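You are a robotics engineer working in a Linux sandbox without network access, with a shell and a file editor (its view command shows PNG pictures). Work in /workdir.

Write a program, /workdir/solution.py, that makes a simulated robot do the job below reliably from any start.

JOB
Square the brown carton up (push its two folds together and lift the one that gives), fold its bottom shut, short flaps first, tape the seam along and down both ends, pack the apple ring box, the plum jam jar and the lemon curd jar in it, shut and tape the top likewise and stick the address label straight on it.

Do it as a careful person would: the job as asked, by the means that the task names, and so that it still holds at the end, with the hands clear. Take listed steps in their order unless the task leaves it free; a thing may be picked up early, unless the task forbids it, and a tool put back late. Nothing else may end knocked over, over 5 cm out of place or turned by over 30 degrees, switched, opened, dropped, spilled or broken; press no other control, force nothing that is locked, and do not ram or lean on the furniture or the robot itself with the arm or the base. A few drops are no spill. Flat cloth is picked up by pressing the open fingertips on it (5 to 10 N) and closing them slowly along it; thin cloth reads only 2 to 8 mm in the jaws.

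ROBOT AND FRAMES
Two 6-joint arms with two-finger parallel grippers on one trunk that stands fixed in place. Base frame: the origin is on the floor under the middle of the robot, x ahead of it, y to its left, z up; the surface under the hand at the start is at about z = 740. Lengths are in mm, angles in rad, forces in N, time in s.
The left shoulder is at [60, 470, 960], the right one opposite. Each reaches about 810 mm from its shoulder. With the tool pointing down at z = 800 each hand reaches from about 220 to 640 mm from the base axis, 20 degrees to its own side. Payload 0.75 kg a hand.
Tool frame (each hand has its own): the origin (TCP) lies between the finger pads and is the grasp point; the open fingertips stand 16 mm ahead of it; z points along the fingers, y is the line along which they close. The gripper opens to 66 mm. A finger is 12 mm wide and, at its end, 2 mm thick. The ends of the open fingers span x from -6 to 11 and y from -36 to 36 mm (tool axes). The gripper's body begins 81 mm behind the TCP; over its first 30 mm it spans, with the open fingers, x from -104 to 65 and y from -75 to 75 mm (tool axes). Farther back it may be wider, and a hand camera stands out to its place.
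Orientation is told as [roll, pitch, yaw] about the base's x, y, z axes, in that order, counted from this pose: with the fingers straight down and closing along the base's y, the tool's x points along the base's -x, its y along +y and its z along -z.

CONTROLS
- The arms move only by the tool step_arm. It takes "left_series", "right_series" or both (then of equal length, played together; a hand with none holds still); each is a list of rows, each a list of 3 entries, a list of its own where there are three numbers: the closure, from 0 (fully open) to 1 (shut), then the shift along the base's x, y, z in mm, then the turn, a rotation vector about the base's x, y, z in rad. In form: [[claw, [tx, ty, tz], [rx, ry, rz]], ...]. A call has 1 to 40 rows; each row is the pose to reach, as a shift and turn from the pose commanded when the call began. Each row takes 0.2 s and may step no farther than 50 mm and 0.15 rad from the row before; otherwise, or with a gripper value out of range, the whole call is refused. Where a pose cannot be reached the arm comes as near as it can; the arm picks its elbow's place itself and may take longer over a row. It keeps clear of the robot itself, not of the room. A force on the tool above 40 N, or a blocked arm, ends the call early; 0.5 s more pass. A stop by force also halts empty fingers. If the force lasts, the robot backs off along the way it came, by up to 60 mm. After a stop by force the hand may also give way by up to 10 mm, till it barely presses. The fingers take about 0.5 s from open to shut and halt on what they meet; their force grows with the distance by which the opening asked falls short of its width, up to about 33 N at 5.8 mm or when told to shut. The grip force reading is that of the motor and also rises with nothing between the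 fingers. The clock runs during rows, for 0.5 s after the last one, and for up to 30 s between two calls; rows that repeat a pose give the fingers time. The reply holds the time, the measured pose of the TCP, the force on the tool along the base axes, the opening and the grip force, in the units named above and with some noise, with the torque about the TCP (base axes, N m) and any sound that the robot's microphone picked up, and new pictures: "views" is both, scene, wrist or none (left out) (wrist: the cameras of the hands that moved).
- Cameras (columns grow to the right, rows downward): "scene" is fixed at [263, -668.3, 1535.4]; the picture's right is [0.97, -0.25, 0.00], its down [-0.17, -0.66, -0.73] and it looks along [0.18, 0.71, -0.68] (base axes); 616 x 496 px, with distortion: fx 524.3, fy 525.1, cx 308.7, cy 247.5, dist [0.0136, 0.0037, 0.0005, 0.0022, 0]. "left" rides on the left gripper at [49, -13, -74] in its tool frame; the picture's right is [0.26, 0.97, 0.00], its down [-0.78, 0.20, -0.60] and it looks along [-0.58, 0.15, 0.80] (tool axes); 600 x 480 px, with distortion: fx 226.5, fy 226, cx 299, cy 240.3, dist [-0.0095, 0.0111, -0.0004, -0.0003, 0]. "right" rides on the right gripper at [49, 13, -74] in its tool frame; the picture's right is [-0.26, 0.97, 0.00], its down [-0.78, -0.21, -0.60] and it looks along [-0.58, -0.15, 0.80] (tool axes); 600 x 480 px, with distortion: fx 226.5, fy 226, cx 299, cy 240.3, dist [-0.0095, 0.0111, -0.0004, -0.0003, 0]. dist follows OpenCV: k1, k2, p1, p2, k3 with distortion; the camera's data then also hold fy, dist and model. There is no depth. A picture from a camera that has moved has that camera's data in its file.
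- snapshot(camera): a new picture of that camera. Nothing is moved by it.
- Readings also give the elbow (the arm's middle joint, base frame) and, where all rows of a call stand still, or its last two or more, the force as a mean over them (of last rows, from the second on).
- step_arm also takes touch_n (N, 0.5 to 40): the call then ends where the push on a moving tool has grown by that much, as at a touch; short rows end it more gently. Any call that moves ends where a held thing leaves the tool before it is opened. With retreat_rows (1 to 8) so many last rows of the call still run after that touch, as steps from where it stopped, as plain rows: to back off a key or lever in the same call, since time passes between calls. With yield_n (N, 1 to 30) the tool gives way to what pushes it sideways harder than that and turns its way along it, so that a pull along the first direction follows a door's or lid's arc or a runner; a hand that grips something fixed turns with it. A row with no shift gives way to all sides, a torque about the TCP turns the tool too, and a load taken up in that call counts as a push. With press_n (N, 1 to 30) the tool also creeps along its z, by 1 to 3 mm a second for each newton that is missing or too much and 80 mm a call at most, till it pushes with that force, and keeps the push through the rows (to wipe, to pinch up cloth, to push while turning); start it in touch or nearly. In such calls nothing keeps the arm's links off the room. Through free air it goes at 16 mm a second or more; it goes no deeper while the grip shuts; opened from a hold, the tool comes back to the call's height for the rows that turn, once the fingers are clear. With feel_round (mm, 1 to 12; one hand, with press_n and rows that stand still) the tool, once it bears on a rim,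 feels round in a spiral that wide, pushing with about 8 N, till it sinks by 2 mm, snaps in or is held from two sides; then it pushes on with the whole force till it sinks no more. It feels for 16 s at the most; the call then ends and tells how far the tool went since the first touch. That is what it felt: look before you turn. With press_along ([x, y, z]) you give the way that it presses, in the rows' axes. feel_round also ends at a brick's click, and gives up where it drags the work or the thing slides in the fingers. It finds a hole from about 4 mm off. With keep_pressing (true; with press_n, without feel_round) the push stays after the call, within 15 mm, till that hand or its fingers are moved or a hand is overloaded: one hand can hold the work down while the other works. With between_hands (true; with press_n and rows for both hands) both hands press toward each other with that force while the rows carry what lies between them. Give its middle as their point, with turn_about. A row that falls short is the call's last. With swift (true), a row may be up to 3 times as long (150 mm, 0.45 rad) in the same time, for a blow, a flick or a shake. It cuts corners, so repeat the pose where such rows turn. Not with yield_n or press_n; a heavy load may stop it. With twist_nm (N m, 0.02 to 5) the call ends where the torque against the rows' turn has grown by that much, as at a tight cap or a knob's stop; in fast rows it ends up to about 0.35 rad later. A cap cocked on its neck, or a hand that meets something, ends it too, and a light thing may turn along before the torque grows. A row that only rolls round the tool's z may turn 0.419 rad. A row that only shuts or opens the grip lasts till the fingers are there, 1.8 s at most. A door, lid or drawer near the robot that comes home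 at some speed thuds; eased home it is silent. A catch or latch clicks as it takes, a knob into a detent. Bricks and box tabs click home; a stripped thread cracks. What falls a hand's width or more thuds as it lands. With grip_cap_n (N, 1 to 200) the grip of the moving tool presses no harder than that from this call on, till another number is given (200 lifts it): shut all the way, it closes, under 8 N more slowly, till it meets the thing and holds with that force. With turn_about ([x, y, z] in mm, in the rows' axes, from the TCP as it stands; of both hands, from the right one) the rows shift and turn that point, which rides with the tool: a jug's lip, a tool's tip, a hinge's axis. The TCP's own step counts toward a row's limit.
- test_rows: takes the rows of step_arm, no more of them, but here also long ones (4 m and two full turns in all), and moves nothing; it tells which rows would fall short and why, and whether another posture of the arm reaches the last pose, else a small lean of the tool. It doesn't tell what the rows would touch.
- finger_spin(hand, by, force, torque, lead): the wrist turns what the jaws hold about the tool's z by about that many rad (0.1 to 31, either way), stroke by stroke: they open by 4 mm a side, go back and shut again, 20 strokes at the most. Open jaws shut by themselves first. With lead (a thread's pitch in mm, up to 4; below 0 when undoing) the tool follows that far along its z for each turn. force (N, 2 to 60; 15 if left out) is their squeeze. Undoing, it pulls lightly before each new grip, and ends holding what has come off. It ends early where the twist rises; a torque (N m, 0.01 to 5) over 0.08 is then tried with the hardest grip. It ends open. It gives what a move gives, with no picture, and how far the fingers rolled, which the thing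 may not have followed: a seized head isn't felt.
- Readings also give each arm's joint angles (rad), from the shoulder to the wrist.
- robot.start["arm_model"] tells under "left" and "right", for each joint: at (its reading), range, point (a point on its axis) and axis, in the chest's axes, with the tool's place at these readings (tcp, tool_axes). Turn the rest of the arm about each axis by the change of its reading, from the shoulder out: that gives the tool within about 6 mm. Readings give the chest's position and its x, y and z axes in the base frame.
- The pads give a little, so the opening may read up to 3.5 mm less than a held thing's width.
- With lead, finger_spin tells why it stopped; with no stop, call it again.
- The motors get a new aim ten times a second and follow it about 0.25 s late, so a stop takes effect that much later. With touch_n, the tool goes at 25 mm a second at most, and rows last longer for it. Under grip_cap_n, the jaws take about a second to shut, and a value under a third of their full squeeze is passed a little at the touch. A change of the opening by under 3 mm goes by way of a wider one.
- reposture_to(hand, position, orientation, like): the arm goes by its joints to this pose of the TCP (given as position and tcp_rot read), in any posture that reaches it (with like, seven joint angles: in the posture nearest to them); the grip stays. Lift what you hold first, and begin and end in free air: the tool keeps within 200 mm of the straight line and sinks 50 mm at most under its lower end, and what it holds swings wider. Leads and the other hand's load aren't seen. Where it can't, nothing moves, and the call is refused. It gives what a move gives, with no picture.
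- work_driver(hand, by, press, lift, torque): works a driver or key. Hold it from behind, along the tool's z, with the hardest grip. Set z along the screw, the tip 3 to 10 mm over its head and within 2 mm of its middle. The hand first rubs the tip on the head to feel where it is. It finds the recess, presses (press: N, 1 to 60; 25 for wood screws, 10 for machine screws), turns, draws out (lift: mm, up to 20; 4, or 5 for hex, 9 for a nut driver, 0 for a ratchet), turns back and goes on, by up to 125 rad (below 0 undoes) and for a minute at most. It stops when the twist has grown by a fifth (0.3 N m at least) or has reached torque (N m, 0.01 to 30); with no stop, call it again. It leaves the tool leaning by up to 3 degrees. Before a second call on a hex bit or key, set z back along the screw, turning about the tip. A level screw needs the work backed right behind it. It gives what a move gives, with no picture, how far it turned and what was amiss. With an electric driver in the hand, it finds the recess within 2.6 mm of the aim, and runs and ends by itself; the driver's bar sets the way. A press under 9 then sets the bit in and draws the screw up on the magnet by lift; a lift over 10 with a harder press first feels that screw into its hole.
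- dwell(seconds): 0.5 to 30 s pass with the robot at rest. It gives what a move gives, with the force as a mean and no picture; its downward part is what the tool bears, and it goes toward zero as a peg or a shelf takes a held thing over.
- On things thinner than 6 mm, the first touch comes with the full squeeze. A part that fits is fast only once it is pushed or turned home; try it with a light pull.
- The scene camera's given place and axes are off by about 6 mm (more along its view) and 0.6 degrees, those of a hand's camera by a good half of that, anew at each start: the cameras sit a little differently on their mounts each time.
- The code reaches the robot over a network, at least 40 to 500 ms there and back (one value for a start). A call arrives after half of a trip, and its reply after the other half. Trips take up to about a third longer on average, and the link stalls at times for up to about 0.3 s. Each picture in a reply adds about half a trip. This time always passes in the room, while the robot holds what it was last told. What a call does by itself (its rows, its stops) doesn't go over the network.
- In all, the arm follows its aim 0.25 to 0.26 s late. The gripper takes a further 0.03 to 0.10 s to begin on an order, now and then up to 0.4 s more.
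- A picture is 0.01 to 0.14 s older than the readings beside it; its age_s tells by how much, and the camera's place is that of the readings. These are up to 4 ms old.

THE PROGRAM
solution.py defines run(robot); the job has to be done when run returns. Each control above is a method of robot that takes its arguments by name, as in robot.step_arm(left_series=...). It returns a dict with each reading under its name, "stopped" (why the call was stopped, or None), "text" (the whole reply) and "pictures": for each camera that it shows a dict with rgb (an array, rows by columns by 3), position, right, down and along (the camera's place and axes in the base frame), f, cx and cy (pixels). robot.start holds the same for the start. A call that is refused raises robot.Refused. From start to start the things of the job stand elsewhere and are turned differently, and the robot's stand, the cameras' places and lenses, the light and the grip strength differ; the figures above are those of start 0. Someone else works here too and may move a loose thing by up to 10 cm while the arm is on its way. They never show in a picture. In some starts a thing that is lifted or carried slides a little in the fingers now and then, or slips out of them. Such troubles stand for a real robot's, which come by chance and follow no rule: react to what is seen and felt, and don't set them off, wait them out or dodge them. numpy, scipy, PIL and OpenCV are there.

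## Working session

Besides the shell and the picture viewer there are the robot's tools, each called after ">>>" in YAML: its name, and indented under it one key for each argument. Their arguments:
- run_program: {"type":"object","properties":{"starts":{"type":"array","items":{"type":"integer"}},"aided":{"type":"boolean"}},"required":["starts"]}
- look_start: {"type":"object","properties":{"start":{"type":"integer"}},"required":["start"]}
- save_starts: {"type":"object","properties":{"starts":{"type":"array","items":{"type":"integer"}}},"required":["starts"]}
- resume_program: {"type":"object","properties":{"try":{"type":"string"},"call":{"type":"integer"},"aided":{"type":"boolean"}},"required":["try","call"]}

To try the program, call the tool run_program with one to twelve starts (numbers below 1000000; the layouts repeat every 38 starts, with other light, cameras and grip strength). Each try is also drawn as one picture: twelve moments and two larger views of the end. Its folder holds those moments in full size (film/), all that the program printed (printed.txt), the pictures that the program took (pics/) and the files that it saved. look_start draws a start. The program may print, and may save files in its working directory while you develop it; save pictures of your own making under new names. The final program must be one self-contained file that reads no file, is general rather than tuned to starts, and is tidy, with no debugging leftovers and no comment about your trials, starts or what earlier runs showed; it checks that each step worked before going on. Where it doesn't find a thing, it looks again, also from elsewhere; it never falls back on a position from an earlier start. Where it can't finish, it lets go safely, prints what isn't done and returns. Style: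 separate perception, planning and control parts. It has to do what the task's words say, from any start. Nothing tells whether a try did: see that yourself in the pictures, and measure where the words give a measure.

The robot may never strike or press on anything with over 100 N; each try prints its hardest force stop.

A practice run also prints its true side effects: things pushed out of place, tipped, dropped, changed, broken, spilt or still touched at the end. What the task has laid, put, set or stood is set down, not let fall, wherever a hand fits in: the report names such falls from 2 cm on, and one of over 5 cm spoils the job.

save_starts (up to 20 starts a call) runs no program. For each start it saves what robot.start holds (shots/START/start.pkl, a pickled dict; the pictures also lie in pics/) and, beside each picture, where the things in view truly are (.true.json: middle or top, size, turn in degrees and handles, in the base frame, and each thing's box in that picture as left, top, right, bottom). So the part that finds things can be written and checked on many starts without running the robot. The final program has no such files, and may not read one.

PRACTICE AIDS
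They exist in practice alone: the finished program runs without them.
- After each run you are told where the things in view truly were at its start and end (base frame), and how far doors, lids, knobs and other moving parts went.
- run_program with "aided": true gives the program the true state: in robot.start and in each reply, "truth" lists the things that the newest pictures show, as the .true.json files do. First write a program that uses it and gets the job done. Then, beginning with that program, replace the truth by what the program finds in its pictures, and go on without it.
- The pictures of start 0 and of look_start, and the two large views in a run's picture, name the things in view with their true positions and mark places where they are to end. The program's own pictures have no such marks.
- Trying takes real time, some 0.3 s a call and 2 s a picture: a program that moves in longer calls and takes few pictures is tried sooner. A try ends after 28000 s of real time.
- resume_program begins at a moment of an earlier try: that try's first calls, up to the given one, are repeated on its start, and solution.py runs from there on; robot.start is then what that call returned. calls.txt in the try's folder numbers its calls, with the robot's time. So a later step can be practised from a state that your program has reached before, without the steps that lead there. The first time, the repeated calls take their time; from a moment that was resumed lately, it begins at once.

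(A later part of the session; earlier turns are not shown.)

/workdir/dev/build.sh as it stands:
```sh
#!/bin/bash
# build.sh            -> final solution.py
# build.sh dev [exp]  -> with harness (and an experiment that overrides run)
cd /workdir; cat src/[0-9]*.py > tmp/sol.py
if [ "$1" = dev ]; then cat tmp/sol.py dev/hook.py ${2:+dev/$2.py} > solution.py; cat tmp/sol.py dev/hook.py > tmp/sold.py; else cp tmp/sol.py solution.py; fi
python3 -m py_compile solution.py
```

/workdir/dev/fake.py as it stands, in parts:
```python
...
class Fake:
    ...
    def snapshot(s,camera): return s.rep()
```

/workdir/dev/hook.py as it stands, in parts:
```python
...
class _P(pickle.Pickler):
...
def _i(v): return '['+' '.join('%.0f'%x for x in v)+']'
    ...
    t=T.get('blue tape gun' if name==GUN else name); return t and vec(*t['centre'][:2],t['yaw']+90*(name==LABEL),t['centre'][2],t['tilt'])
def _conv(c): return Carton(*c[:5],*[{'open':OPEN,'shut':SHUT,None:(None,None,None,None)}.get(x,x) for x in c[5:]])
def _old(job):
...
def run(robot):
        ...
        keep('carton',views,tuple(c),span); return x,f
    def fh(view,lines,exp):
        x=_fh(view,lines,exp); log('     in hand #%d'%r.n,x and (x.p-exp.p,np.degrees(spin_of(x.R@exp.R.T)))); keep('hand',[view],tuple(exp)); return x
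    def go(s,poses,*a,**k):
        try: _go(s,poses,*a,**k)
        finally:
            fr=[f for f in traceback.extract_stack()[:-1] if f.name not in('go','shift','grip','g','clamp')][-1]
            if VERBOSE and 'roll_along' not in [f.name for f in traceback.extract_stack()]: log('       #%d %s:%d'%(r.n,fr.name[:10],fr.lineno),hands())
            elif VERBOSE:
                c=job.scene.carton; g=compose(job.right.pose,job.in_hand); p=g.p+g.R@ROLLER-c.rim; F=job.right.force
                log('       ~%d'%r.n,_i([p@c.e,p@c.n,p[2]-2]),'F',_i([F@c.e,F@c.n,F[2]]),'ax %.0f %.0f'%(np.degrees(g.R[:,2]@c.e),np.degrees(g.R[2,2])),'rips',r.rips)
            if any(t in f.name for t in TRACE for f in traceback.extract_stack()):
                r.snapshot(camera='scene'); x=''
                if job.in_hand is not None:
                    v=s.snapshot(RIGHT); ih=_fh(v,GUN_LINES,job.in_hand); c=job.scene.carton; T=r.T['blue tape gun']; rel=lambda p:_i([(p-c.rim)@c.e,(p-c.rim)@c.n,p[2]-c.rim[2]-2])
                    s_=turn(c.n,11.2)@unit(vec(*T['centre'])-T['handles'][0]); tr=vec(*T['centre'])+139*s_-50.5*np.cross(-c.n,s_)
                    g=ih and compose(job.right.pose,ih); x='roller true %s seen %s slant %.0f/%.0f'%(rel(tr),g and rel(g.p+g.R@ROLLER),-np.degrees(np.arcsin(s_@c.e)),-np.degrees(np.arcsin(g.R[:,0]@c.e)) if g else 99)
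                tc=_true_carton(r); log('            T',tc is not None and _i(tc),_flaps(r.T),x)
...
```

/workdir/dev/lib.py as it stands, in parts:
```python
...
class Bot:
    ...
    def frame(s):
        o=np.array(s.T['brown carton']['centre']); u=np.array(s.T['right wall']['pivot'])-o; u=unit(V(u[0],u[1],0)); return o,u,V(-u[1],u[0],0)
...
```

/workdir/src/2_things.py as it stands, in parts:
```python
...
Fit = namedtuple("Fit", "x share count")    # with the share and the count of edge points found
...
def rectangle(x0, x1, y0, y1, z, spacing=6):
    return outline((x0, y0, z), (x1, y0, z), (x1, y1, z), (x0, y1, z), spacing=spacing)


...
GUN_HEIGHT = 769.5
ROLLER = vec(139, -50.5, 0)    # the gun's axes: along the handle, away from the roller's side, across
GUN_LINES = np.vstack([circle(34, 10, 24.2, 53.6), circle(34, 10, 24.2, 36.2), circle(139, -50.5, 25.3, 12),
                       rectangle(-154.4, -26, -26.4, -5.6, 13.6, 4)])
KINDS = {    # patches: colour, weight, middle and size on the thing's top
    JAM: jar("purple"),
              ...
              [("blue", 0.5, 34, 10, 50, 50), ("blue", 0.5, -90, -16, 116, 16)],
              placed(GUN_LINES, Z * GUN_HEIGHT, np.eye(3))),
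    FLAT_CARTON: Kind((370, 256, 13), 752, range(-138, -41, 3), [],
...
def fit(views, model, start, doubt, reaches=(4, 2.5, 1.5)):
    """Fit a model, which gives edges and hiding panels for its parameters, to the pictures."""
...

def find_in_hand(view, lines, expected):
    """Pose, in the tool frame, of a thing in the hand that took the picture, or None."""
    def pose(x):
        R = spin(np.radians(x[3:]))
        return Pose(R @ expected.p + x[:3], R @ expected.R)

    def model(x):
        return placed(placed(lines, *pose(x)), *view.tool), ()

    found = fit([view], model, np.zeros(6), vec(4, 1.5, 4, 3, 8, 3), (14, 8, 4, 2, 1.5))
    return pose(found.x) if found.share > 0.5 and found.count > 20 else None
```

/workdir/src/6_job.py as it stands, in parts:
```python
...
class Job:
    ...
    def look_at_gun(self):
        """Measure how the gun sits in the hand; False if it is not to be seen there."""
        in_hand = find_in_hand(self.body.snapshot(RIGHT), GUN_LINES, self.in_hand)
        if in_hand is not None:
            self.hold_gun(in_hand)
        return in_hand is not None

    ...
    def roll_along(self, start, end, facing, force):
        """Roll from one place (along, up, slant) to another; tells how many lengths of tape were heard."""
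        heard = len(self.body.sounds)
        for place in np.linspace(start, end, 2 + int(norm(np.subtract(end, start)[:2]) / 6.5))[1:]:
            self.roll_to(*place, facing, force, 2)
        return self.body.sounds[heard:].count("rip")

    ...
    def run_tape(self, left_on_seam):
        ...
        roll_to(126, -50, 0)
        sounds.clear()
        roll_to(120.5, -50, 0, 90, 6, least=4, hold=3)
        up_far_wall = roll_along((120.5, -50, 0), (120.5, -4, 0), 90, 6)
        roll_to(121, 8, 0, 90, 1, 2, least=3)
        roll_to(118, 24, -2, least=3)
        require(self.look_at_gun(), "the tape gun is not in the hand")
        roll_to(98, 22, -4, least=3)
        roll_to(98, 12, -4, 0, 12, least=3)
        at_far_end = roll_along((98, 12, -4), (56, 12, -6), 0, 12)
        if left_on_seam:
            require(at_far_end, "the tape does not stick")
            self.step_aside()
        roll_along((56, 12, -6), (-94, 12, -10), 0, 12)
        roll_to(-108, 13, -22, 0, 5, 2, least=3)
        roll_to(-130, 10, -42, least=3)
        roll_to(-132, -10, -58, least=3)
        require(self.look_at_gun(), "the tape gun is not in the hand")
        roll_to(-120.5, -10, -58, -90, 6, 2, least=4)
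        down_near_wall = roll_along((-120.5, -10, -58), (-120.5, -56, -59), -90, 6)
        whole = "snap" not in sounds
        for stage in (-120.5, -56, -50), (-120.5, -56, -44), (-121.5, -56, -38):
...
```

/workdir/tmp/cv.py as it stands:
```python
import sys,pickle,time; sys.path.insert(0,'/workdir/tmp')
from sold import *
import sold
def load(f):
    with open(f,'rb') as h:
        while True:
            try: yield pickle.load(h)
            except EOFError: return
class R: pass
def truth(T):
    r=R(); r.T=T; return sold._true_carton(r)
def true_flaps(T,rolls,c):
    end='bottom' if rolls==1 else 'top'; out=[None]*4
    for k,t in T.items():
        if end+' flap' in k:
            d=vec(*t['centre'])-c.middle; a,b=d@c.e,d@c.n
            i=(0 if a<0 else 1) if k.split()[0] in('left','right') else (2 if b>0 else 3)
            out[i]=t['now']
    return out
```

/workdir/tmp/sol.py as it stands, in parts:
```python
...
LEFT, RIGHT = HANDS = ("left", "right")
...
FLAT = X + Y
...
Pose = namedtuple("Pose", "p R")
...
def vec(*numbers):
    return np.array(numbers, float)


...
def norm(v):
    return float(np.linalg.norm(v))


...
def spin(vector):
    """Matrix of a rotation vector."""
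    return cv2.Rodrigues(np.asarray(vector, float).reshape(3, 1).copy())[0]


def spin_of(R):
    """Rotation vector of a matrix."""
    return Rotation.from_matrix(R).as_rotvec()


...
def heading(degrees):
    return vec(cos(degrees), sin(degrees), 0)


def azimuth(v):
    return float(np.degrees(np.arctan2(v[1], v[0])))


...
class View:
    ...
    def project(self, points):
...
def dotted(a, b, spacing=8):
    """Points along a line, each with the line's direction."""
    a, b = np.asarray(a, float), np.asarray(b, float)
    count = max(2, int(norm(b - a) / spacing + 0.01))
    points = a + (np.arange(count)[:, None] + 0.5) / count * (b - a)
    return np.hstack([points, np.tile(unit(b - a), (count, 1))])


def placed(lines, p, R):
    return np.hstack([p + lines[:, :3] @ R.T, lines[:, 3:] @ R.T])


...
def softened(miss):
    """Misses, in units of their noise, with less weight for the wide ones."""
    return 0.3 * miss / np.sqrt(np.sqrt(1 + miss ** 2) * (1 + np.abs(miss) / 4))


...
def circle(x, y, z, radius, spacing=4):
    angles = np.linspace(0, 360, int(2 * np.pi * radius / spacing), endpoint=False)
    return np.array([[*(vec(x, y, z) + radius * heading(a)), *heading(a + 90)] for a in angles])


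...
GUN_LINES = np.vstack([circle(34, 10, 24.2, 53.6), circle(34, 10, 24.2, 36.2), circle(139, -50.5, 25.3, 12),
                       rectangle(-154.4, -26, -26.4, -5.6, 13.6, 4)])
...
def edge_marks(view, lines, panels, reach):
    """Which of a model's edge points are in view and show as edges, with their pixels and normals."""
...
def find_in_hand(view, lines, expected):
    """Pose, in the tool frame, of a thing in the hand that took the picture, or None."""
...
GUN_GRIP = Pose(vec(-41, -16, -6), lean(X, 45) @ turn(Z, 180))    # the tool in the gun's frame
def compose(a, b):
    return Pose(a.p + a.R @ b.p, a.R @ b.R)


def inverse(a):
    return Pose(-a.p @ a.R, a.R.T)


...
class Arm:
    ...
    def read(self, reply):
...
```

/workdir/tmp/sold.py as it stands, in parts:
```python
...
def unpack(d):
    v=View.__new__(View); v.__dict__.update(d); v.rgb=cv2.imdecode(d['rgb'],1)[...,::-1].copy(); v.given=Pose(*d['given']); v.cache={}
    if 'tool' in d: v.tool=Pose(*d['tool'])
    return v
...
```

View /workdir/tmp/o.png

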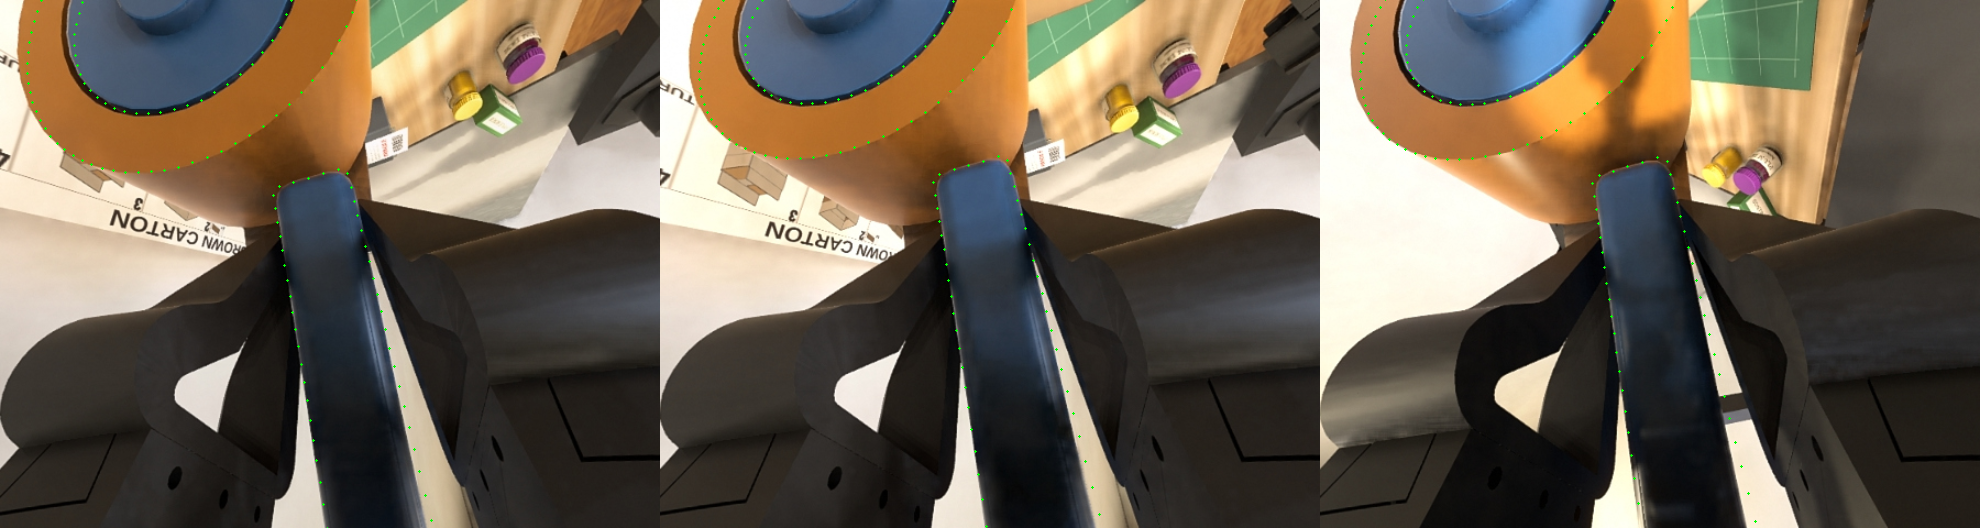

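```bash
cd /workdir; cat > tmp/t4.py <<'E'
from cv import *
import glob
H=[]
for f in sorted(glob.glob('/workdir/data/*/views.pkl')):
  for tag,n,vs,T,*more in load(f):
    if tag=='hand':
        v=unpack(vs[0]); t=T['blue tape gun']; ih=find_in_hand(v,GUN_LINES,Pose(*more[0]))
        if ih is None or not t['seen']: continue
        H.append((f,n,vs[0],t,tuple(ih),more[0]))
pickle.dump(H,open('/workdir/data/inhand.pkl','wb')); print(len(H))
v=unpack(H[2][2]); cv2.imwrite('o.png',cv2.resize(v.rgb,None,fx=2.2,fy=2.2,interpolation=cv2.INTER_CUBIC)[...,::-1])
E
cd tmp; python3 t4.py; cat ../dev/gun.py | head -30; ls ../data/gun | wc -l
```

```text
35
from lib import *
ROLLER=V(139,-52,0)
def gunframe(b):
    t=b.T['blue tape gun']; return np.array(t['centre']),Rz(t['yaw'])
def graspT(s=-41,tau=45,w=-6):
    a=np.radians(tau); return V(s,-16,w),tool(V(np.sin(a),0,-np.cos(a)),y=-Y)
def gunR(d,al):
    w=np.cross(Z,d); n=-Z; s=ex(-w*np.radians(al))@n
    return np.column_stack([s,np.cross(w,s),w])
def gtool(c,G,g): return (c+G@(g[0]-ROLLER),G@g[1])
def roller(b,g,h='right'):
    p,R=b.pose(h); G=R@g[1].T; return p+G@(ROLLER-g[0]),G
8
```

View /workdir/tmp/o.png

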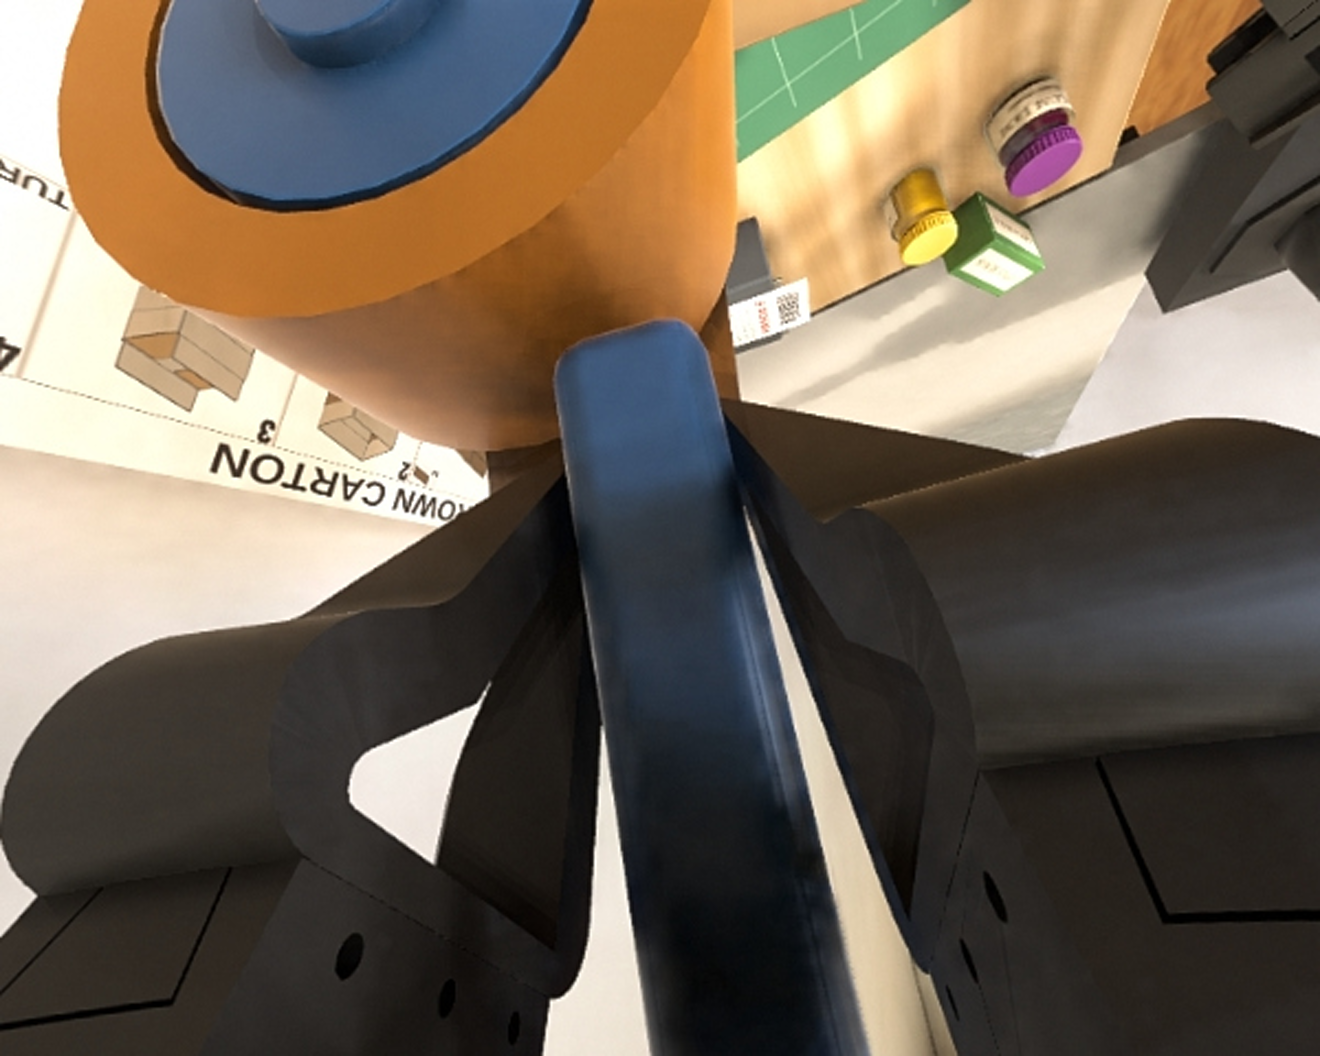

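```bash
cd /workdir; cat > tmp/t5.py <<'E'
from cv import *
H=pickle.load(open('/workdir/data/inhand.pkl','rb'))
def lines(P,eye):
    R1,Z1,Zb,cx,cy,yl,yr,zh,xf=P
    c=vec(cx,cy,0); d=FLAT*(eye-c); a=np.degrees(np.arccos(R1/norm(d)))
    rim=[c+R1*heading(azimuth(d)+k*a) for k in (1,-1)]
    def arc(z,angles): return np.array([[*(c+Z*z+R1*heading(t)),*heading(t+90)] for t in angles])
    return np.vstack([arc(Z1,np.arange(0,360,4.))]+[dotted(p+Z*18,p-Z*18,2) for p in rim]+[arc(Zb,azimuth(d)+np.linspace(-a+4,a-4,20)),
      dotted((-35,yl,zh),(-115,yl,zh),3),dotted((-35,yr,zh),(-115,yr,zh),3),dotted((xf,-22,13.6),(xf,-10,13.6),2)])
def pose(g,x): return Pose(g.p+g.R@x[:3],g.R@spin(np.radians(x[3:])))
D=[]
for f,n,d,t,ih,exp in H[::2]:
    v=unpack(d); g=compose(v.tool,Pose(*ih)); g=pose(g,vec(0,0,1,0,-2.5,0)); D.append((v,g,t))
P0=vec(53.6,24.2,-24.2,34,10,-5.6,-26.4,12,-26); PD=vec(1,.7,1.5,.7,.7,1,1,2,2)
x=np.zeros(9+6*len(D)+3)
def L(x,i):
    v,g,t=D[i]; q=pose(g,x[12+6*i:18+6*i]); return placed(lines(P0+x[:9]*PD,(v.p-g.p)@g.R),*q),q
from scipy.sparse import lil_matrix
for reach in (10,5,2.5,1.5):
    M=[edge_marks(D[i][0],L(x,i)[0],(),reach*1.5) for i in range(len(D))]
    def res(x,parts=False):
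        o=[]
        for i,(v,g,t) in enumerate(D):
            l,q=L(x,i); _,f,uv,ac=M[i]; c=vec(*t['centre']); h=vec(*t['handles'][0])
            o.append(np.r_[softened(((v.project(l[f,:3])-uv)*ac).sum(1)*3/reach),(c-q.p)/2,((h-c)@q.R-vec(-94+x[9],-15.5+x[10],0))/0.7,(np.degrees(np.arccos(q.R[2,2]))-t['tilt'])/(.7 if t['tilt']>30 else 9)])
        return o if parts else np.concatenate(o+[x[:12]])
    o=res(x,1); S=lil_matrix((sum(map(len,o))+12,len(x))); S[:,:12]=1; k=0
    for i,a in enumerate(o): S[k:k+len(a),12+6*i:18+6*i]=1; k+=len(a)
    x=least_squares(res,x,jac_sparsity=S,max_nfev=15,x_scale='jac').x
    print(reach,P0+x[:9]*PD,x[9:11])
for a in res(x,1)[:8]: print(a[-7:],len(a),np.abs(a[:-7]).mean().round(2))
ims=[]
for i in (1,2,6):
    v=D[i][0]; im=cv2.resize(v.rgb,None,fx=1.1,fy=1.1)
    for p,f in zip(v.project(L(x,i)[0][:,:3]),M[i][1]): cv2.circle(im,tuple(np.int32((p+.5)*1.1)),1,(0,255,0) if f else (255,0,0),-1)
    ims.append(im)
cv2.imwrite('o.png',np.hstack(ims)[...,::-1])
E
cd tmp; time python3 t5.py
```

```text
10 [ 53.3  24.7 -23.9  34.6   9.5  -5.2 -27.2  12.4 -23.8] [ 0.4 -0.4]
5 [ 53.3  24.7 -23.4  34.7   9.4  -5.3 -27.2  12.3 -23.8] [ 0.4 -0.6]
2.5 [ 53.3  24.7 -23.2  34.7   9.5  -5.4 -27.4  12.1 -23.7] [ 0.5 -1. ]
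1.5 [ 53.4  24.7 -23.1  34.7   9.6  -5.5 -27.5  12.1 -23.7] [ 0.5 -1.2]
[ 0.2  0.  -0.8 -0.5  0.7 -0.1  0. ] 76 0.15
[ 0.5 -0.4  0.4  0.  -0.5 -0.5 -0.8] 70 0.15
[ 0.5 -0.2  0.5  0.7  0.  -0.   0. ] 81 0.15
[-0.5  0.2 -0.4  0.5 -0.8  0.1  0.2] 85 0.15
[-0.1  0.  -1.1  0.5 -0.   0.2  0.1] 76 0.15
[ 0.4 -0.5  0.4 -0.3 -0.7  0.3  0.5] 74 0.15
[ 0.1 -0.3 -1.1  0.4  0.8  0.1  0.1] 77 0.15
[ 0.6 -0.2  0.4  0.3  0.1  0.4  0.4] 72 0.16
real	0m57.835s
user	0m55.296s
sys	0m0.507s
```

View /workdir/tmp/o.png

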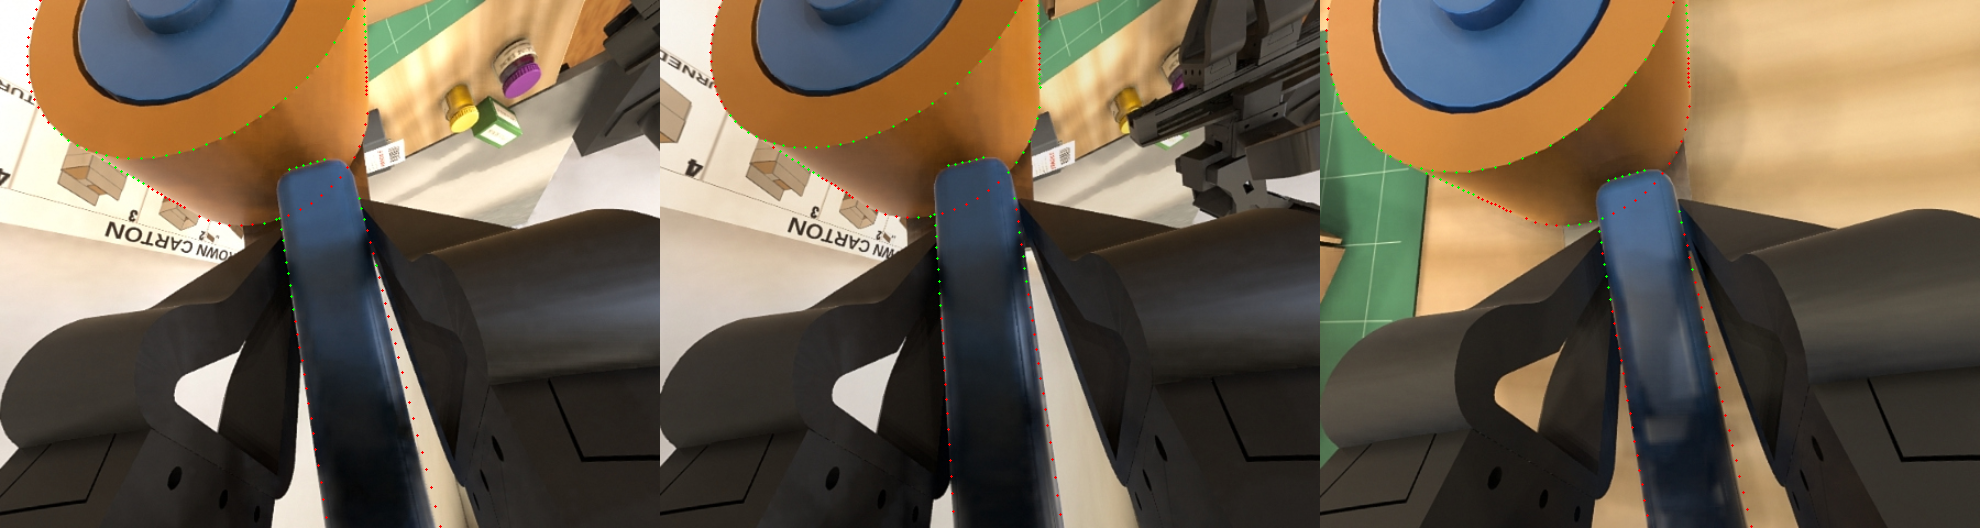

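```bash
cd /workdir/tmp; sed -i 's/v=unpack(d); g=/v=unpack(d); v.blockers=[]; g=/; s/H\[::2\]/H[::3]/; s/for reach in (10,5,2.5,1.5)/for reach in (12,8,4,2,1.5)/; s/np.linspace(-a+4,a-4,20)/np.r_[np.linspace(-a+4,-a+40,9),np.linspace(a-25,a-4,6)]/; s/for i in (1,2,6)/for i in (1,2,4)/' t5.py; time python3 t5.py
```

```text
12 [ 53.2  24.6 -24.1  34.4   9.9  -5.3 -26.8  12.5 -23.9] [ 0.5 -1.1]
8 [ 53.2  24.7 -23.8  34.4   9.9  -5.4 -26.9  12.4 -23.8] [ 0.6 -1.4]
4 [ 53.3  24.7 -23.4  34.5  10.1  -5.5 -27.1  12.3 -23.7] [ 0.6 -1.6]
2 [ 53.3  24.6 -23.3  34.5  10.1  -5.6 -27.1  12.4 -23.7] [ 0.6 -1.7]
1.5 [ 53.3  24.6 -23.3  34.5  10.1  -5.7 -27.2  12.4 -23.7] [ 0.6 -1.8]
[ 0.1  0.2 -0.8 -0.5  0.8  0.1  0. ] 149 0.17
[-0.5  0.3 -0.3  0.4 -1.   0.7 -0.6] 149 0.12
[-0.4  0.3 -0.3  0.5 -1.   1.1  0.2] 148 0.12
[ 0.6 -0.4  0.5 -0.4  0.  -0.1 -0.7] 152 0.16
[-0.1 -0.1 -1.1  0.4  0.8  0.4  0. ] 145 0.17
[-0.  -0.1 -0.7 -0.5  0.6 -0.5 -0.1] 150 0.18
[ 0.4  0.   0.5 -0.  -0.2  0.7 -0. ] 149 0.14
[ 0.6 -0.2  0.4  0.2 -0.9  0.  -0.3] 147 0.14
real	0m45.595s
user	0m43.024s
sys	0m0.571s
```

View /workdir/tmp/o.png

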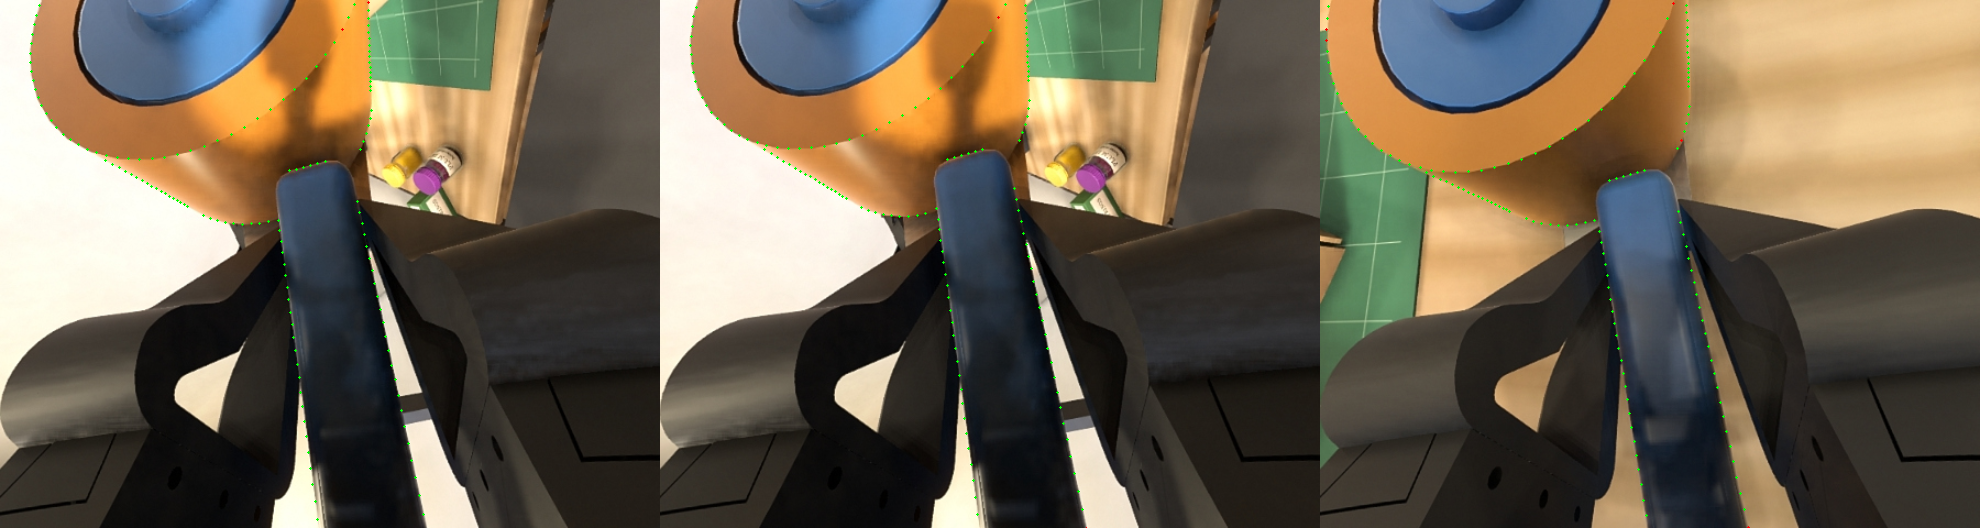

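```bash
cd /workdir; python3 - <<'E'
p='src/2_things.py'; s=open(p).read()
a=s.index('def find_in_hand(')
s=s[:a]+'''def gun_outline(eye):
    """The edges of the gun's tape roll and handle that show from a point behind them; gun frame."""
    def arc(z, angles):
        return np.array([[*(middle + Z * z + radius * heading(a)), *heading(a + 90)] for a in angles])

    middle, radius = vec(34.5, 10, 0), 53.3
    toward, half = azimuth(eye - middle), np.degrees(np.arccos(radius / norm(FLAT * (eye - middle))))
    flanks = [middle + radius * heading(toward + half * side) for side in (1, -1)]
    return np.vstack([arc(24.6, range(0, 360, 4)),
                      arc(-23.3, toward + np.r_[np.linspace(4, 40, 9) - half, half - np.linspace(4, 25, 6)]),
                      *[dotted(flank + Z * 18, flank - Z * 18, 2) for flank in flanks],
                      *[dotted((-35, y, 12.4), (-115, y, 12.4), 3) for y in (-5.6, -27.1)],
                      dotted((-23.7, -22, 13.6), (-23.7, -10, 13.6), 2)])


def find_gun_in_hand(view, expected):
    """Pose of the gun in the frame of the tool that took the picture, or None."""
    def pose(x):
        R = spin(np.radians(x[3:]))
        return Pose(R @ expected.p + x[:3], R @ expected.R)

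    def model(x):
        gun = compose(view.tool, pose(x))
        return placed(gun_outline((view.p - gun.p) @ gun.R), *gun), ()

    view.blockers, best = (), Fit(None, 0.55, 0)
    for droop in 0, -5, 5, -11, 11, -18, 18:
        found = fit([view], model, vec(0, 0, 0, 0, droop, 0), vec(6, 1.5, 6, 3, 8, 3), (12, 8, 4, 2, 1.5))
        best = max(best, found, key=lambda option: option.share)
        if best.share > 0.8:
            break
    return pose(best.x) if best.count else None
'''
s=s.replace('''GUN_LINES = np.vstack([circle(34, 10, 24.2, 53.6), circle(34, 10, 24.2, 36.2), circle(139, -50.5, 25.3, 12),
                       rectangle(-154.4, -26, -26.4, -5.6, 13.6, 4)])
''','')
s=s.replace('''              placed(GUN_LINES, Z * GUN_HEIGHT, np.eye(3))),''','''              np.vstack([circle(34, 10, 793.7, 53.6), circle(34, 10, 793.7, 36.2), circle(139, -50.5, 794.8, 12),
                         rectangle(-154.4, -26, -26.4, -5.6, 783.1, 4)])),''')
open(p,'w').write(s)
p='src/6_job.py'; s=open(p).read()
s=s.replace("find_in_hand(self.body.snapshot(RIGHT), GUN_LINES, self.in_hand)","find_gun_in_hand(self.body.snapshot(RIGHT), self.in_hand)")
open(p,'w').write(s)
p='dev/hook.py'; s=open(p).read()
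s=s.replace("find_in_hand","find_gun_in_hand").replace("def fh(view,lines,exp):\n        x=_fh(view,lines,exp);","def fh(view,exp):\n        x=_fh(view,exp);").replace("_fh(v,GUN_LINES,job.in_hand)","_fh(v,job.in_hand)")
s=s.replace("np.degrees(spin_of(x.R@exp.R.T))));","np.degrees(spin_of(x.R@exp.R.T))),x and _gun_err(view,x,r.T));")
s=s.replace("def _conv(c)","""def _gun_err(v,ih,T):
    t=T.get('blue tape gun'); g=compose(v.tool,ih)
    if not t: return ''
    c=(vec(*t['centre'])-g.p)@g.R; h=(vec(*t['handles'][0])-g.p)@g.R
    return 'centre %s roller w %.1f'%(_i(c),c[2]+(c[2]-h[2])*139/94)
def _conv(c)""")
open(p,'w').write(s)
E
grep -n "find_in_hand\|GUN_LINES" src/*.py dev/sim.py dev/fake.py; echo STOP=99 > dev/x3.py; dev/build.sh dev x3; cat > tmp/t4.py <<'E'
from cv import *
H=pickle.load(open('/workdir/data/inhand.pkl','rb'))
_f=sold.fit; S=[]
def f(*a): o=_f(*a); S.append(round(o.share,2)); return o
sold.fit=f
for i,(fn,n,d,t,ih,exp) in enumerate(H[::2]):
    v=unpack(d); S.clear(); t0=time.time(); x=find_gun_in_hand(v,inverse(GUN_GRIP))
    print(n,x and sold._gun_err(v,x,{'blue tape gun':t}),x and np.degrees(spin_of(x.R@GUN_GRIP.R)),*S,'%.1fs'%(time.time()-t0))
E
cd tmp; python3 t4.py
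```

```text
216 centre [0 0 -2] roller w -1.6 [-0.3 -1.  -0. ] 0.97 0.7s
237 centre [-1 2 0] roller w 0.1 [ 0.9 -4.8  0.1] 0.99 0.6s
290 centre [-1 1 -0] roller w -0.1 [-3.7 -5.   1.8] 0.96 0.6s
344 centre [-1 -1 -0] roller w -1.8 [-0.4 -3.6  0. ] 0.99 0.5s
217 centre [-0 0 -2] roller w -3.7 [-0.3 -1.2  0. ] 0.96 0.7s
238 centre [-1 2 0] roller w -0.6 [ 1.3 -3.7 -0.7] 0.97 0.7s
217 centre [-0 -0 -2] roller w -3.2 [ 0.1 -0.1 -0.2] 0.97 0.7s
238 centre [-1 2 -1] roller w -2.3 [ 1.1 -3.6 -0.1] 0.99 0.8s
219 centre [-1 1 -0] roller w -0.9 [-0.7 -1.6 -0.4] 0.97 0.7s
240 centre [-1 1 -0] roller w -1.5 [-0.2 -4.4  0.1] 0.99 0.8s
250 centre [-1 1 0] roller w 0.9 [-0.2 -4.4  0.1] 0.98 0.8s
262 centre [-0 1 -1] roller w -1.2 [-1.6 -4.8  0.5] 0.96 0.8s
272 centre [-0 1 0] roller w 1.0 [-1.7 -4.9  0.4] 0.94 0.8s
282 centre [-1 1 0] roller w 1.7 [-1.5 -4.9  0.4] 0.96 0.9s
292 centre [-1 1 -0] roller w -0.4 [-1.5 -4.5  0.4] 0.96 0.7s
215 centre [-0 0 -2] roller w -1.5 [ 0.1  0.  -0.4] 0.95 0.7s
244 centre [-0 1 -0] roller w -0.4 [ 0.8 -3.7 -0.2] 0.97 0.7s
313 centre [0 0 -1] roller w -0.3 [-0.7 -4.8 -0.6] 0.97 0.7s
```

```bash
cd /workdir; python3 - <<'E'
p='src/6_job.py'; s=open(p).read()
s=s.replace("0, 12, least=3","0, 10, least=3").replace("-6), 0, 12)","-6), 0, 10)").replace("-10), 0, 12)","-10), 0, 10)").replace("[:2]) / 6.5))","[:2]) / 9.5))")
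open(p,'w').write(s)
E
dev/build.sh dev x3
```

```text
(no output)
```

>>> resume_program:
  try: "060_start10"
  call: 206
  aided: true

```text
start 10: the program ran to its end; ended at 1456 s after 533 calls; force stops 0; side effects: pc carton front top is still touched; pc gun is still touched; picture: runs/067_start10/film.png
truly, at the start (base frame, mm): brown carton middle [379.0, -35.0, 744.0], turned -100.0 degrees; apple ring box middle [358.0, 375.0, 771.0], turned -63.0 degrees; brown carton inside top [338.0, -28.0, 825.0], turned -100.0 degrees; plum jam jar middle [333.0, 234.0, 775.0], turned -9.0 degrees; lemon curd jar middle [422.0, 258.0, 775.0], turned 123.0 degrees; address label middle [595.0, 229.0, 815.0], turned -103.0 degrees; brown carton left wall middle [384.0, -10.0, 750.0], turned to 2.0 degrees (shut 90.0, open 0.0); brown carton left bottom flap middle [300.0, 4.0, 750.0], turned to 0.0 degrees (shut 90.0, open 0.0); brown carton front bottom flap middle [292.0, -21.0, 744.0], turned to 0.0 degrees (shut 90.0, open 0.0); brown carton back wall middle [353.0, -193.0, 753.0], turned to 178.0 degrees (shut 90.0, open 0.0); brown carton left top flap middle [467.0, -25.0, 750.0], turned to 0.0 degrees (shut 90.0, open 0.0); brown carton back bottom flap middle [265.0, -178.0, 753.0], turned to 0.0 degrees (shut 90.0, open 0.0); brown carton front top flap middle [467.0, -50.0, 744.0], turned to 0.0 degrees (shut 90.0, open 0.0); brown carton right wall middle [349.0, -218.0, 747.0], turned to 2.0 degrees (shut 90.0, open 0.0); brown carton right bottom flap middle [265.0, -204.0, 747.0], turned to -0.0 degrees (shut 90.0, open 0.0); brown carton back top flap middle [441.0, -208.0, 753.0], turned to 0.0 degrees (shut 90.0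, open 0.0)
truly, at the end (base frame, mm): brown carton middle [469.0, 6.0, 792.0], turned -31.0 degrees; address label middle [595.0, 229.0, 815.0], turned -103.0 degrees; brown carton front top flap middle [449.0, -29.0, 840.0], turned to 90.3 degrees (shut 90.0, open 0.0); blue tape gun middle [239.0, 47.0, 1021.0], turned -32.0 degrees; brown carton left top flap middle [374.0, -31.0, 836.0], turned to 90.0 degrees (shut 90.0, open 0.0); brown carton right top flap middle [486.0, -100.0, 836.0], turned to 90.0 degrees (shut 90.0, open 0.0); brown carton back top flap middle [411.0, -102.0, 840.0], turned to 89.8 degrees (shut 90.0, open 0.0); brown carton front bottom flap middle [449.0, -29.0, 744.0], turned to 90.0 degrees (shut 90.0, open 0.0); brown carton left wall middle [338.0, -11.0, 792.0], turned to 88.1 degrees (shut 90.0, open 0.0); brown carton right wall middle [522.0, -120.0, 792.0], turned to 88.1 degrees (shut 90.0, open 0.0); brown carton back wall middle [391.0, -137.0, 792.0], turned to 91.9 degrees (shut 90.0, open 0.0); label feeder middle [620.0, 223.0, 777.0], turned -103.0 degrees; leaflet middle [785.0, -125.0, 873.0], turned -99.0 degrees
truly, parts that move: brown carton left wall turns from 90 (shut) to 0 (open) degrees: 2 at the start, 2 to 88.1 on the way, 88.1 at the end; brown carton left bottom flap turns from 90 (shut) to 0 (open) degrees: 0 at the start, 0 to 90 on the way, 89.7 at the end; brown carton front bottom flap turns from 90 (shut) to 0 (open) degrees: 0 at the start, 0 to 90.3 on the way, 90 at the end; brown carton back wall turns from 90 (shut) to 0 (open) degrees: 178 at the start, 91.9 to 178 on the way, 91.9 at the end; brown carton left top flap turns from 90 (shut) to 0 (open) degrees: 0 at the start, 0 to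 106.7 on the way, 90 at the end; brown carton back bottom flap turns from 90 (shut) to 0 (open) degrees: 0 at the start, 0 to 90.3 on the way, 90 at the end; brown carton front top flap turns from 90 (shut) to 0 (open) degrees: 0 at the start, -0.2 to 90.3 on the way, 90.3 at the end; brown carton right wall turns from 90 (shut) to 0 (open) degrees: 2 at the start, 2 to 88.1 on the way, 88.1 at the end
FAIL 10 #736 the tape does not run unbroken from end to end tape:2083
```

```bash
cd /workdir; W=150 tmp/L 067 '== 5' | grep -E '==|FAIL|txt|< roll_along|run_tape [TF]|seam|in hand|find|REFUSED|< (pick|put_in|fold|hand)' | sed 's/ bb=90 fb=90 lb=90 rb=90//; s/(array.*)) //'
```

```text
== 5 tape the bottom #206 t=407 real=0
 find #210 tape gun [458 -442 9] err [ 1.   0.2 -0.2] true [457 -442 9 769 0]
 in hand #215 centre [0 1 -2] roller w -2.7
 in hand #219 centre [-1 1 -1] roller w -2.4
 < roll_along 3 [374 -140 871 -21 90] bt=4 ft=-3
 in hand #233 centre [-1 1 -0] roller w -0.8
 < roll_along 3 [374 -140 871 -21 90] bt=3 ft=-3
 < roll_along 8 [374 -138 871 -21 90] bt=3 ft=-3
 in hand #263 centre [-1 -1 0] roller w -0.2
 < roll_along 2 [374 -138 871 -21 90] bt=2 ft=-3
 txt #271 heard: snap
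 seam_is_taped #275 True
 < run_tape True [376 -138 871 -20 90] bt=2
 in hand #280 centre [-0 0 -1] roller w -0.9
 find #290 tape gun [462 -446 9] err [ 1.   0.4 -0. ] true [461 -446 9 769 0]
== 6 lay the carton down #295 t=588 real=421
== 7 stand the carton upright #319 t=640 real=516
== 8 pack the goods #336 t=679 real=582
 find #347 plum jam jar [331 233 0] err [-1.9 -0.9  0. ] true [333 234 -9 775 0]
 < pick True [392 -145 792 -1 90]
 find #358 plum jam jar [304 65 0] err [-1.3 -0.5  0. ] true [305 66 -50 777 0]
 find #366 plum jam jar [304 68 0] err [-1.2  1.7  0. ] true [305 66 -50 777 0]
 < pick True [392 -145 792 -1 90]
 < put_in  [392 -145 792 -1 90]
 find #392 lemon curd jar [420 259 -0] err [-2.1  1.2  0. ] true [422 258 123 775 0]
 < pick True [392 -145 792 -1 90]
 find #405 lemon curd jar [306 63 -0] err [-0.8 -1.   0. ] true [307 64 103 777 0]
 find #413 lemon curd jar [307 66 0] err [-0.3  2.1  0. ] true [307 64 103 777 0]
 < pick True [392 -145 792 -1 90]
 < put_in  [392 -145 792 -1 90]
 find #438 apple ring box [355 376 -63] err [-2.6  1.3 -0.1] true [358 375 -63 771 0]
 < pick True [392 -145 792 -1 90]
 find #451 apple ring box [303 64 -90] err [-1.8 -2.3  0.1] true [305 66 -90 773 0]
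 find #460 apple ring box [303 69 -90] err [-1.6  3.3 -0.2] true [305 66 -90 773 0]
 < pick True [392 -145 792 -1 90]
 < put_in  [392 -145 792 -1 90]
== 9 fold the top shut #477 t=978 real=1079
 < fold_near_flap  [436 -57 792 -31 90] lt=107 rt=13
 < fold_far_flap  [436 -57 792 -31 90] lt=101 rt=100
 < fold_left_flap  [432 -62 792 -31 90] ft=90 lt=90 rt=90
 < fold_right_flap  [430 -66 792 -31 90] bt=90 ft=90 lt=90 rt=90
 < hand_over  [430 -66 792 -31 90] bt=90 ft=90 lt=90 rt=90
< fold_shut  [430 -66 792 -31 90] bt=90 ft=90 lt=90 rt=90
== 10 tape the top #564 t=1143 real=1460
 find #567 tape gun [462 -445 9] err [ 1.   0.6 -0. ] true [461 -446 9 769 0]
 in hand #572 centre [-1 0 -2] roller w -1.8
 in hand #576 centre [-2 1 -0] roller w -0.7
 txt #583 heard: snap, rip
 < roll_along 2 [430 -66 792 -31 90] bt=90 ft=90 lt=90 rt=90
 in hand #590 centre [-1 1 -0] roller w -1.6
 < roll_along 3 [430 -66 792 -31 90] bt=90 ft=90 lt=90 rt=90
 < roll_along 8 [430 -65 792 -31 90] bt=90 ft=90 lt=90 rt=90
 in hand #620 centre [-0 -0 0] roller w 0.6
 txt #625 heard: snap, rip
 < roll_along 3 [430 -66 792 -31 90] bt=90 ft=90 lt=90 rt=90
 txt #628 heard: snap
 seam_is_taped #630 True
 < run_tape False [430 -66 792 -31 90] bt=90 ft=90 lt=90 rt=90
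 in hand #632 centre [-2 2 -1] roller w -1.6
 txt #639 heard: snap, rip
 < roll_along 3 [430 -66 792 -31 90] bt=90 ft=90 lt=90 rt=90
 in hand #646 centre [-1 1 -0] roller w -1.0
 < roll_along 2 [430 -66 792 -31 90] bt=90 ft=90 lt=90 rt=90
 < roll_along 9 [430 -66 792 -31 90] bt=90 ft=90 lt=90 rt=90
 in hand #673 centre [-1 -0 -0] roller w -0.4
 txt #678 heard: snap, rip
 < roll_along 3 [430 -66 792 -31 90] bt=90 ft=90 lt=90 rt=90
 txt #681 heard: snap
 seam_is_taped #683 True
 < run_tape False [430 -66 792 -31 90] bt=90 ft=90 lt=90 rt=90
 in hand #685 centre [-1 2 -0] roller w -0.7
 txt #692 heard: snap, rip
 < roll_along 2 [430 -66 792 -31 90] bt=90 ft=90 lt=90 rt=90
 in hand #699 centre [-1 1 -0] roller w -0.8
 < roll_along 3 [430 -66 792 -31 90] bt=90 ft=90 lt=90 rt=90
 < roll_along 8 [430 -66 792 -31 90] bt=90 ft=90 lt=90 rt=90
 in hand #726 centre [0 -1 0] roller w 0.4
 txt #731 heard: snap, rip
 < roll_along 3 [430 -66 792 -31 90] bt=90 ft=90 lt=90 rt=90
 txt #734 heard: snap
 seam_is_taped #736 True
 < run_tape False [430 -66 792 -31 90] bt=90 ft=90 lt=90 rt=90
FAIL the tape does not run unbroken from end to end tape:2083
```

```bash
cd /workdir; mkdir -p data/067; cp runs/067*/{views.pkl,log.txt} data/067/; W=150 tmp/L 067 '== 5' | sed -e 's/rips/r/; s/ ax .* r / r/; s/l\[[^g]*g[0-9]* r/r/' | awk '{n=0; if (match($0,/[#~][0-9]+/)) n=substr($0,RSTART+1,RLENGTH-1)+0; if ((n>=223&&n<=231)||(n>=264&&n<=273)||(n>=579&&n<=588)||(n>=621&&n<=629)) print}' | cut -c1-100; grep -c . runs/067*/calls.txt; grep -c snapshot runs/067*/calls.txt
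```

```text
 #223 run_tape:2177 r[539 -185 1032] m[-0 1 4] F[7 2 -4] g22
 #224 roll_to:2150 r[531 -181 1034] m[1 1 2] F[7 3 -4] g22
 #225 roll_to:2150 r[505 -168 1040] m[-2 1 0] F[11 1 -3] g23
 > roll_along #225 t=456   90 6
 ~226 [101 -0 -36] F [7 1 -8] r1
 ~227 [100 -0 -27] F [6 1 -8] r2
 ~228 [100 2 -18] F [7 1 -7] r2
 ~229 [100 0 -8] F [7 1 -7] r3
 ~230 [100 0 1] F [7 0 -8] r3
 #231 roll_to:2150 r[517 -172 1101] m[4 -6 -5] F[-6 -2 -6] g22
 #264 roll_to:2150 r[162 -40 1034] m[2 -2 4] F[-7 7 -4] g23
 > roll_along #264 t=525   -90 6
 ~265 [-113 1 -17] F [-7 1 -1] r17
 ~266 [-112 -1 -24] F [-6 -0 -2] r17
 ~267 [-112 0 -33] F [-7 1 -3] r18
 ~268 [-110 1 -42] F [-6 -1 -1] r18
 ~269 [-110 0 -51] F [-7 -0 -1] r18
 #270 roll_to:2150 r[185 -50 1013] m[1 -0 -1] F[-7 7 -6] g23
 txt #271 heard: snap
 #271 roll_to:2150 r[198 -54 1022] m[3 -2 -1] F[-7 6 -4] g23
 #272 roll_to:2150 r[156 -39 1011] m[-1 1 -4] F[1 -4 -4] g23
 #273 run_tape:2203 r[150 -35 1112] m[0 -1 1] F[0 2 -6] g23
 carton #579 24 [427 -66 -31 -2] moved [-2 -2 0] err [-3.4 -0.9 -0. ] share 0.84 n 72 (3, S, S) bb=9
 #580 run_tape:2177 r[582 -137 960] m[1 0 -1] F[0 0 -2] g22
 #581 roll_to:2150 r[574 -130 953] m[2 -1 5] F[8 4 -4] g22
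 #582 roll_to:2150 r[552 -117 960] m[-2 5 3] F[12 -0 -5] g23
 > roll_along #582 t=1188   90 6
 txt #583 heard: snap, rip
 ~583 [102 1 -35] F [6 1 -8] r19
 ~584 [101 1 -28] F [6 2 -8] r19
 ~585 [101 0 -17] F [6 1 -8] r19
 ~586 [101 1 -9] F [7 1 -8] r20
 ~587 [99 2 4] F [6 2 -5] r20
 #588 roll_to:2150 r[564 -123 1024] m[4 -5 -5] F[-6 -4 -6] g22
 #621 roll_to:2150 r[238 68 950] m[-1 2 10] F[-6 10 -5] g23
 > roll_along #621 t=1257   -90 6
 ~622 [-109 -0 -14] F [-2 -5 -4] r33
 ~623 [-108 -0 -23] F [-5 -0 -1] r33
 ~624 [-108 -1 -33] F [-7 -0 -2] r34
 txt #625 heard: snap, rip
 ~625 [-108 -0 -44] F [-5 -2 -2] r34
 ~626 [-108 0 -51] F [-6 -0 -2] r35
 #627 roll_to:2150 r[232 74 931] m[-3 1 -2] F[-0 7 -6] g23
 txt #628 heard: snap
 #628 run_tape:2203 r[226 77 1035] m[-0 -0 0] F[-0 0 -6] g23
739
221
```

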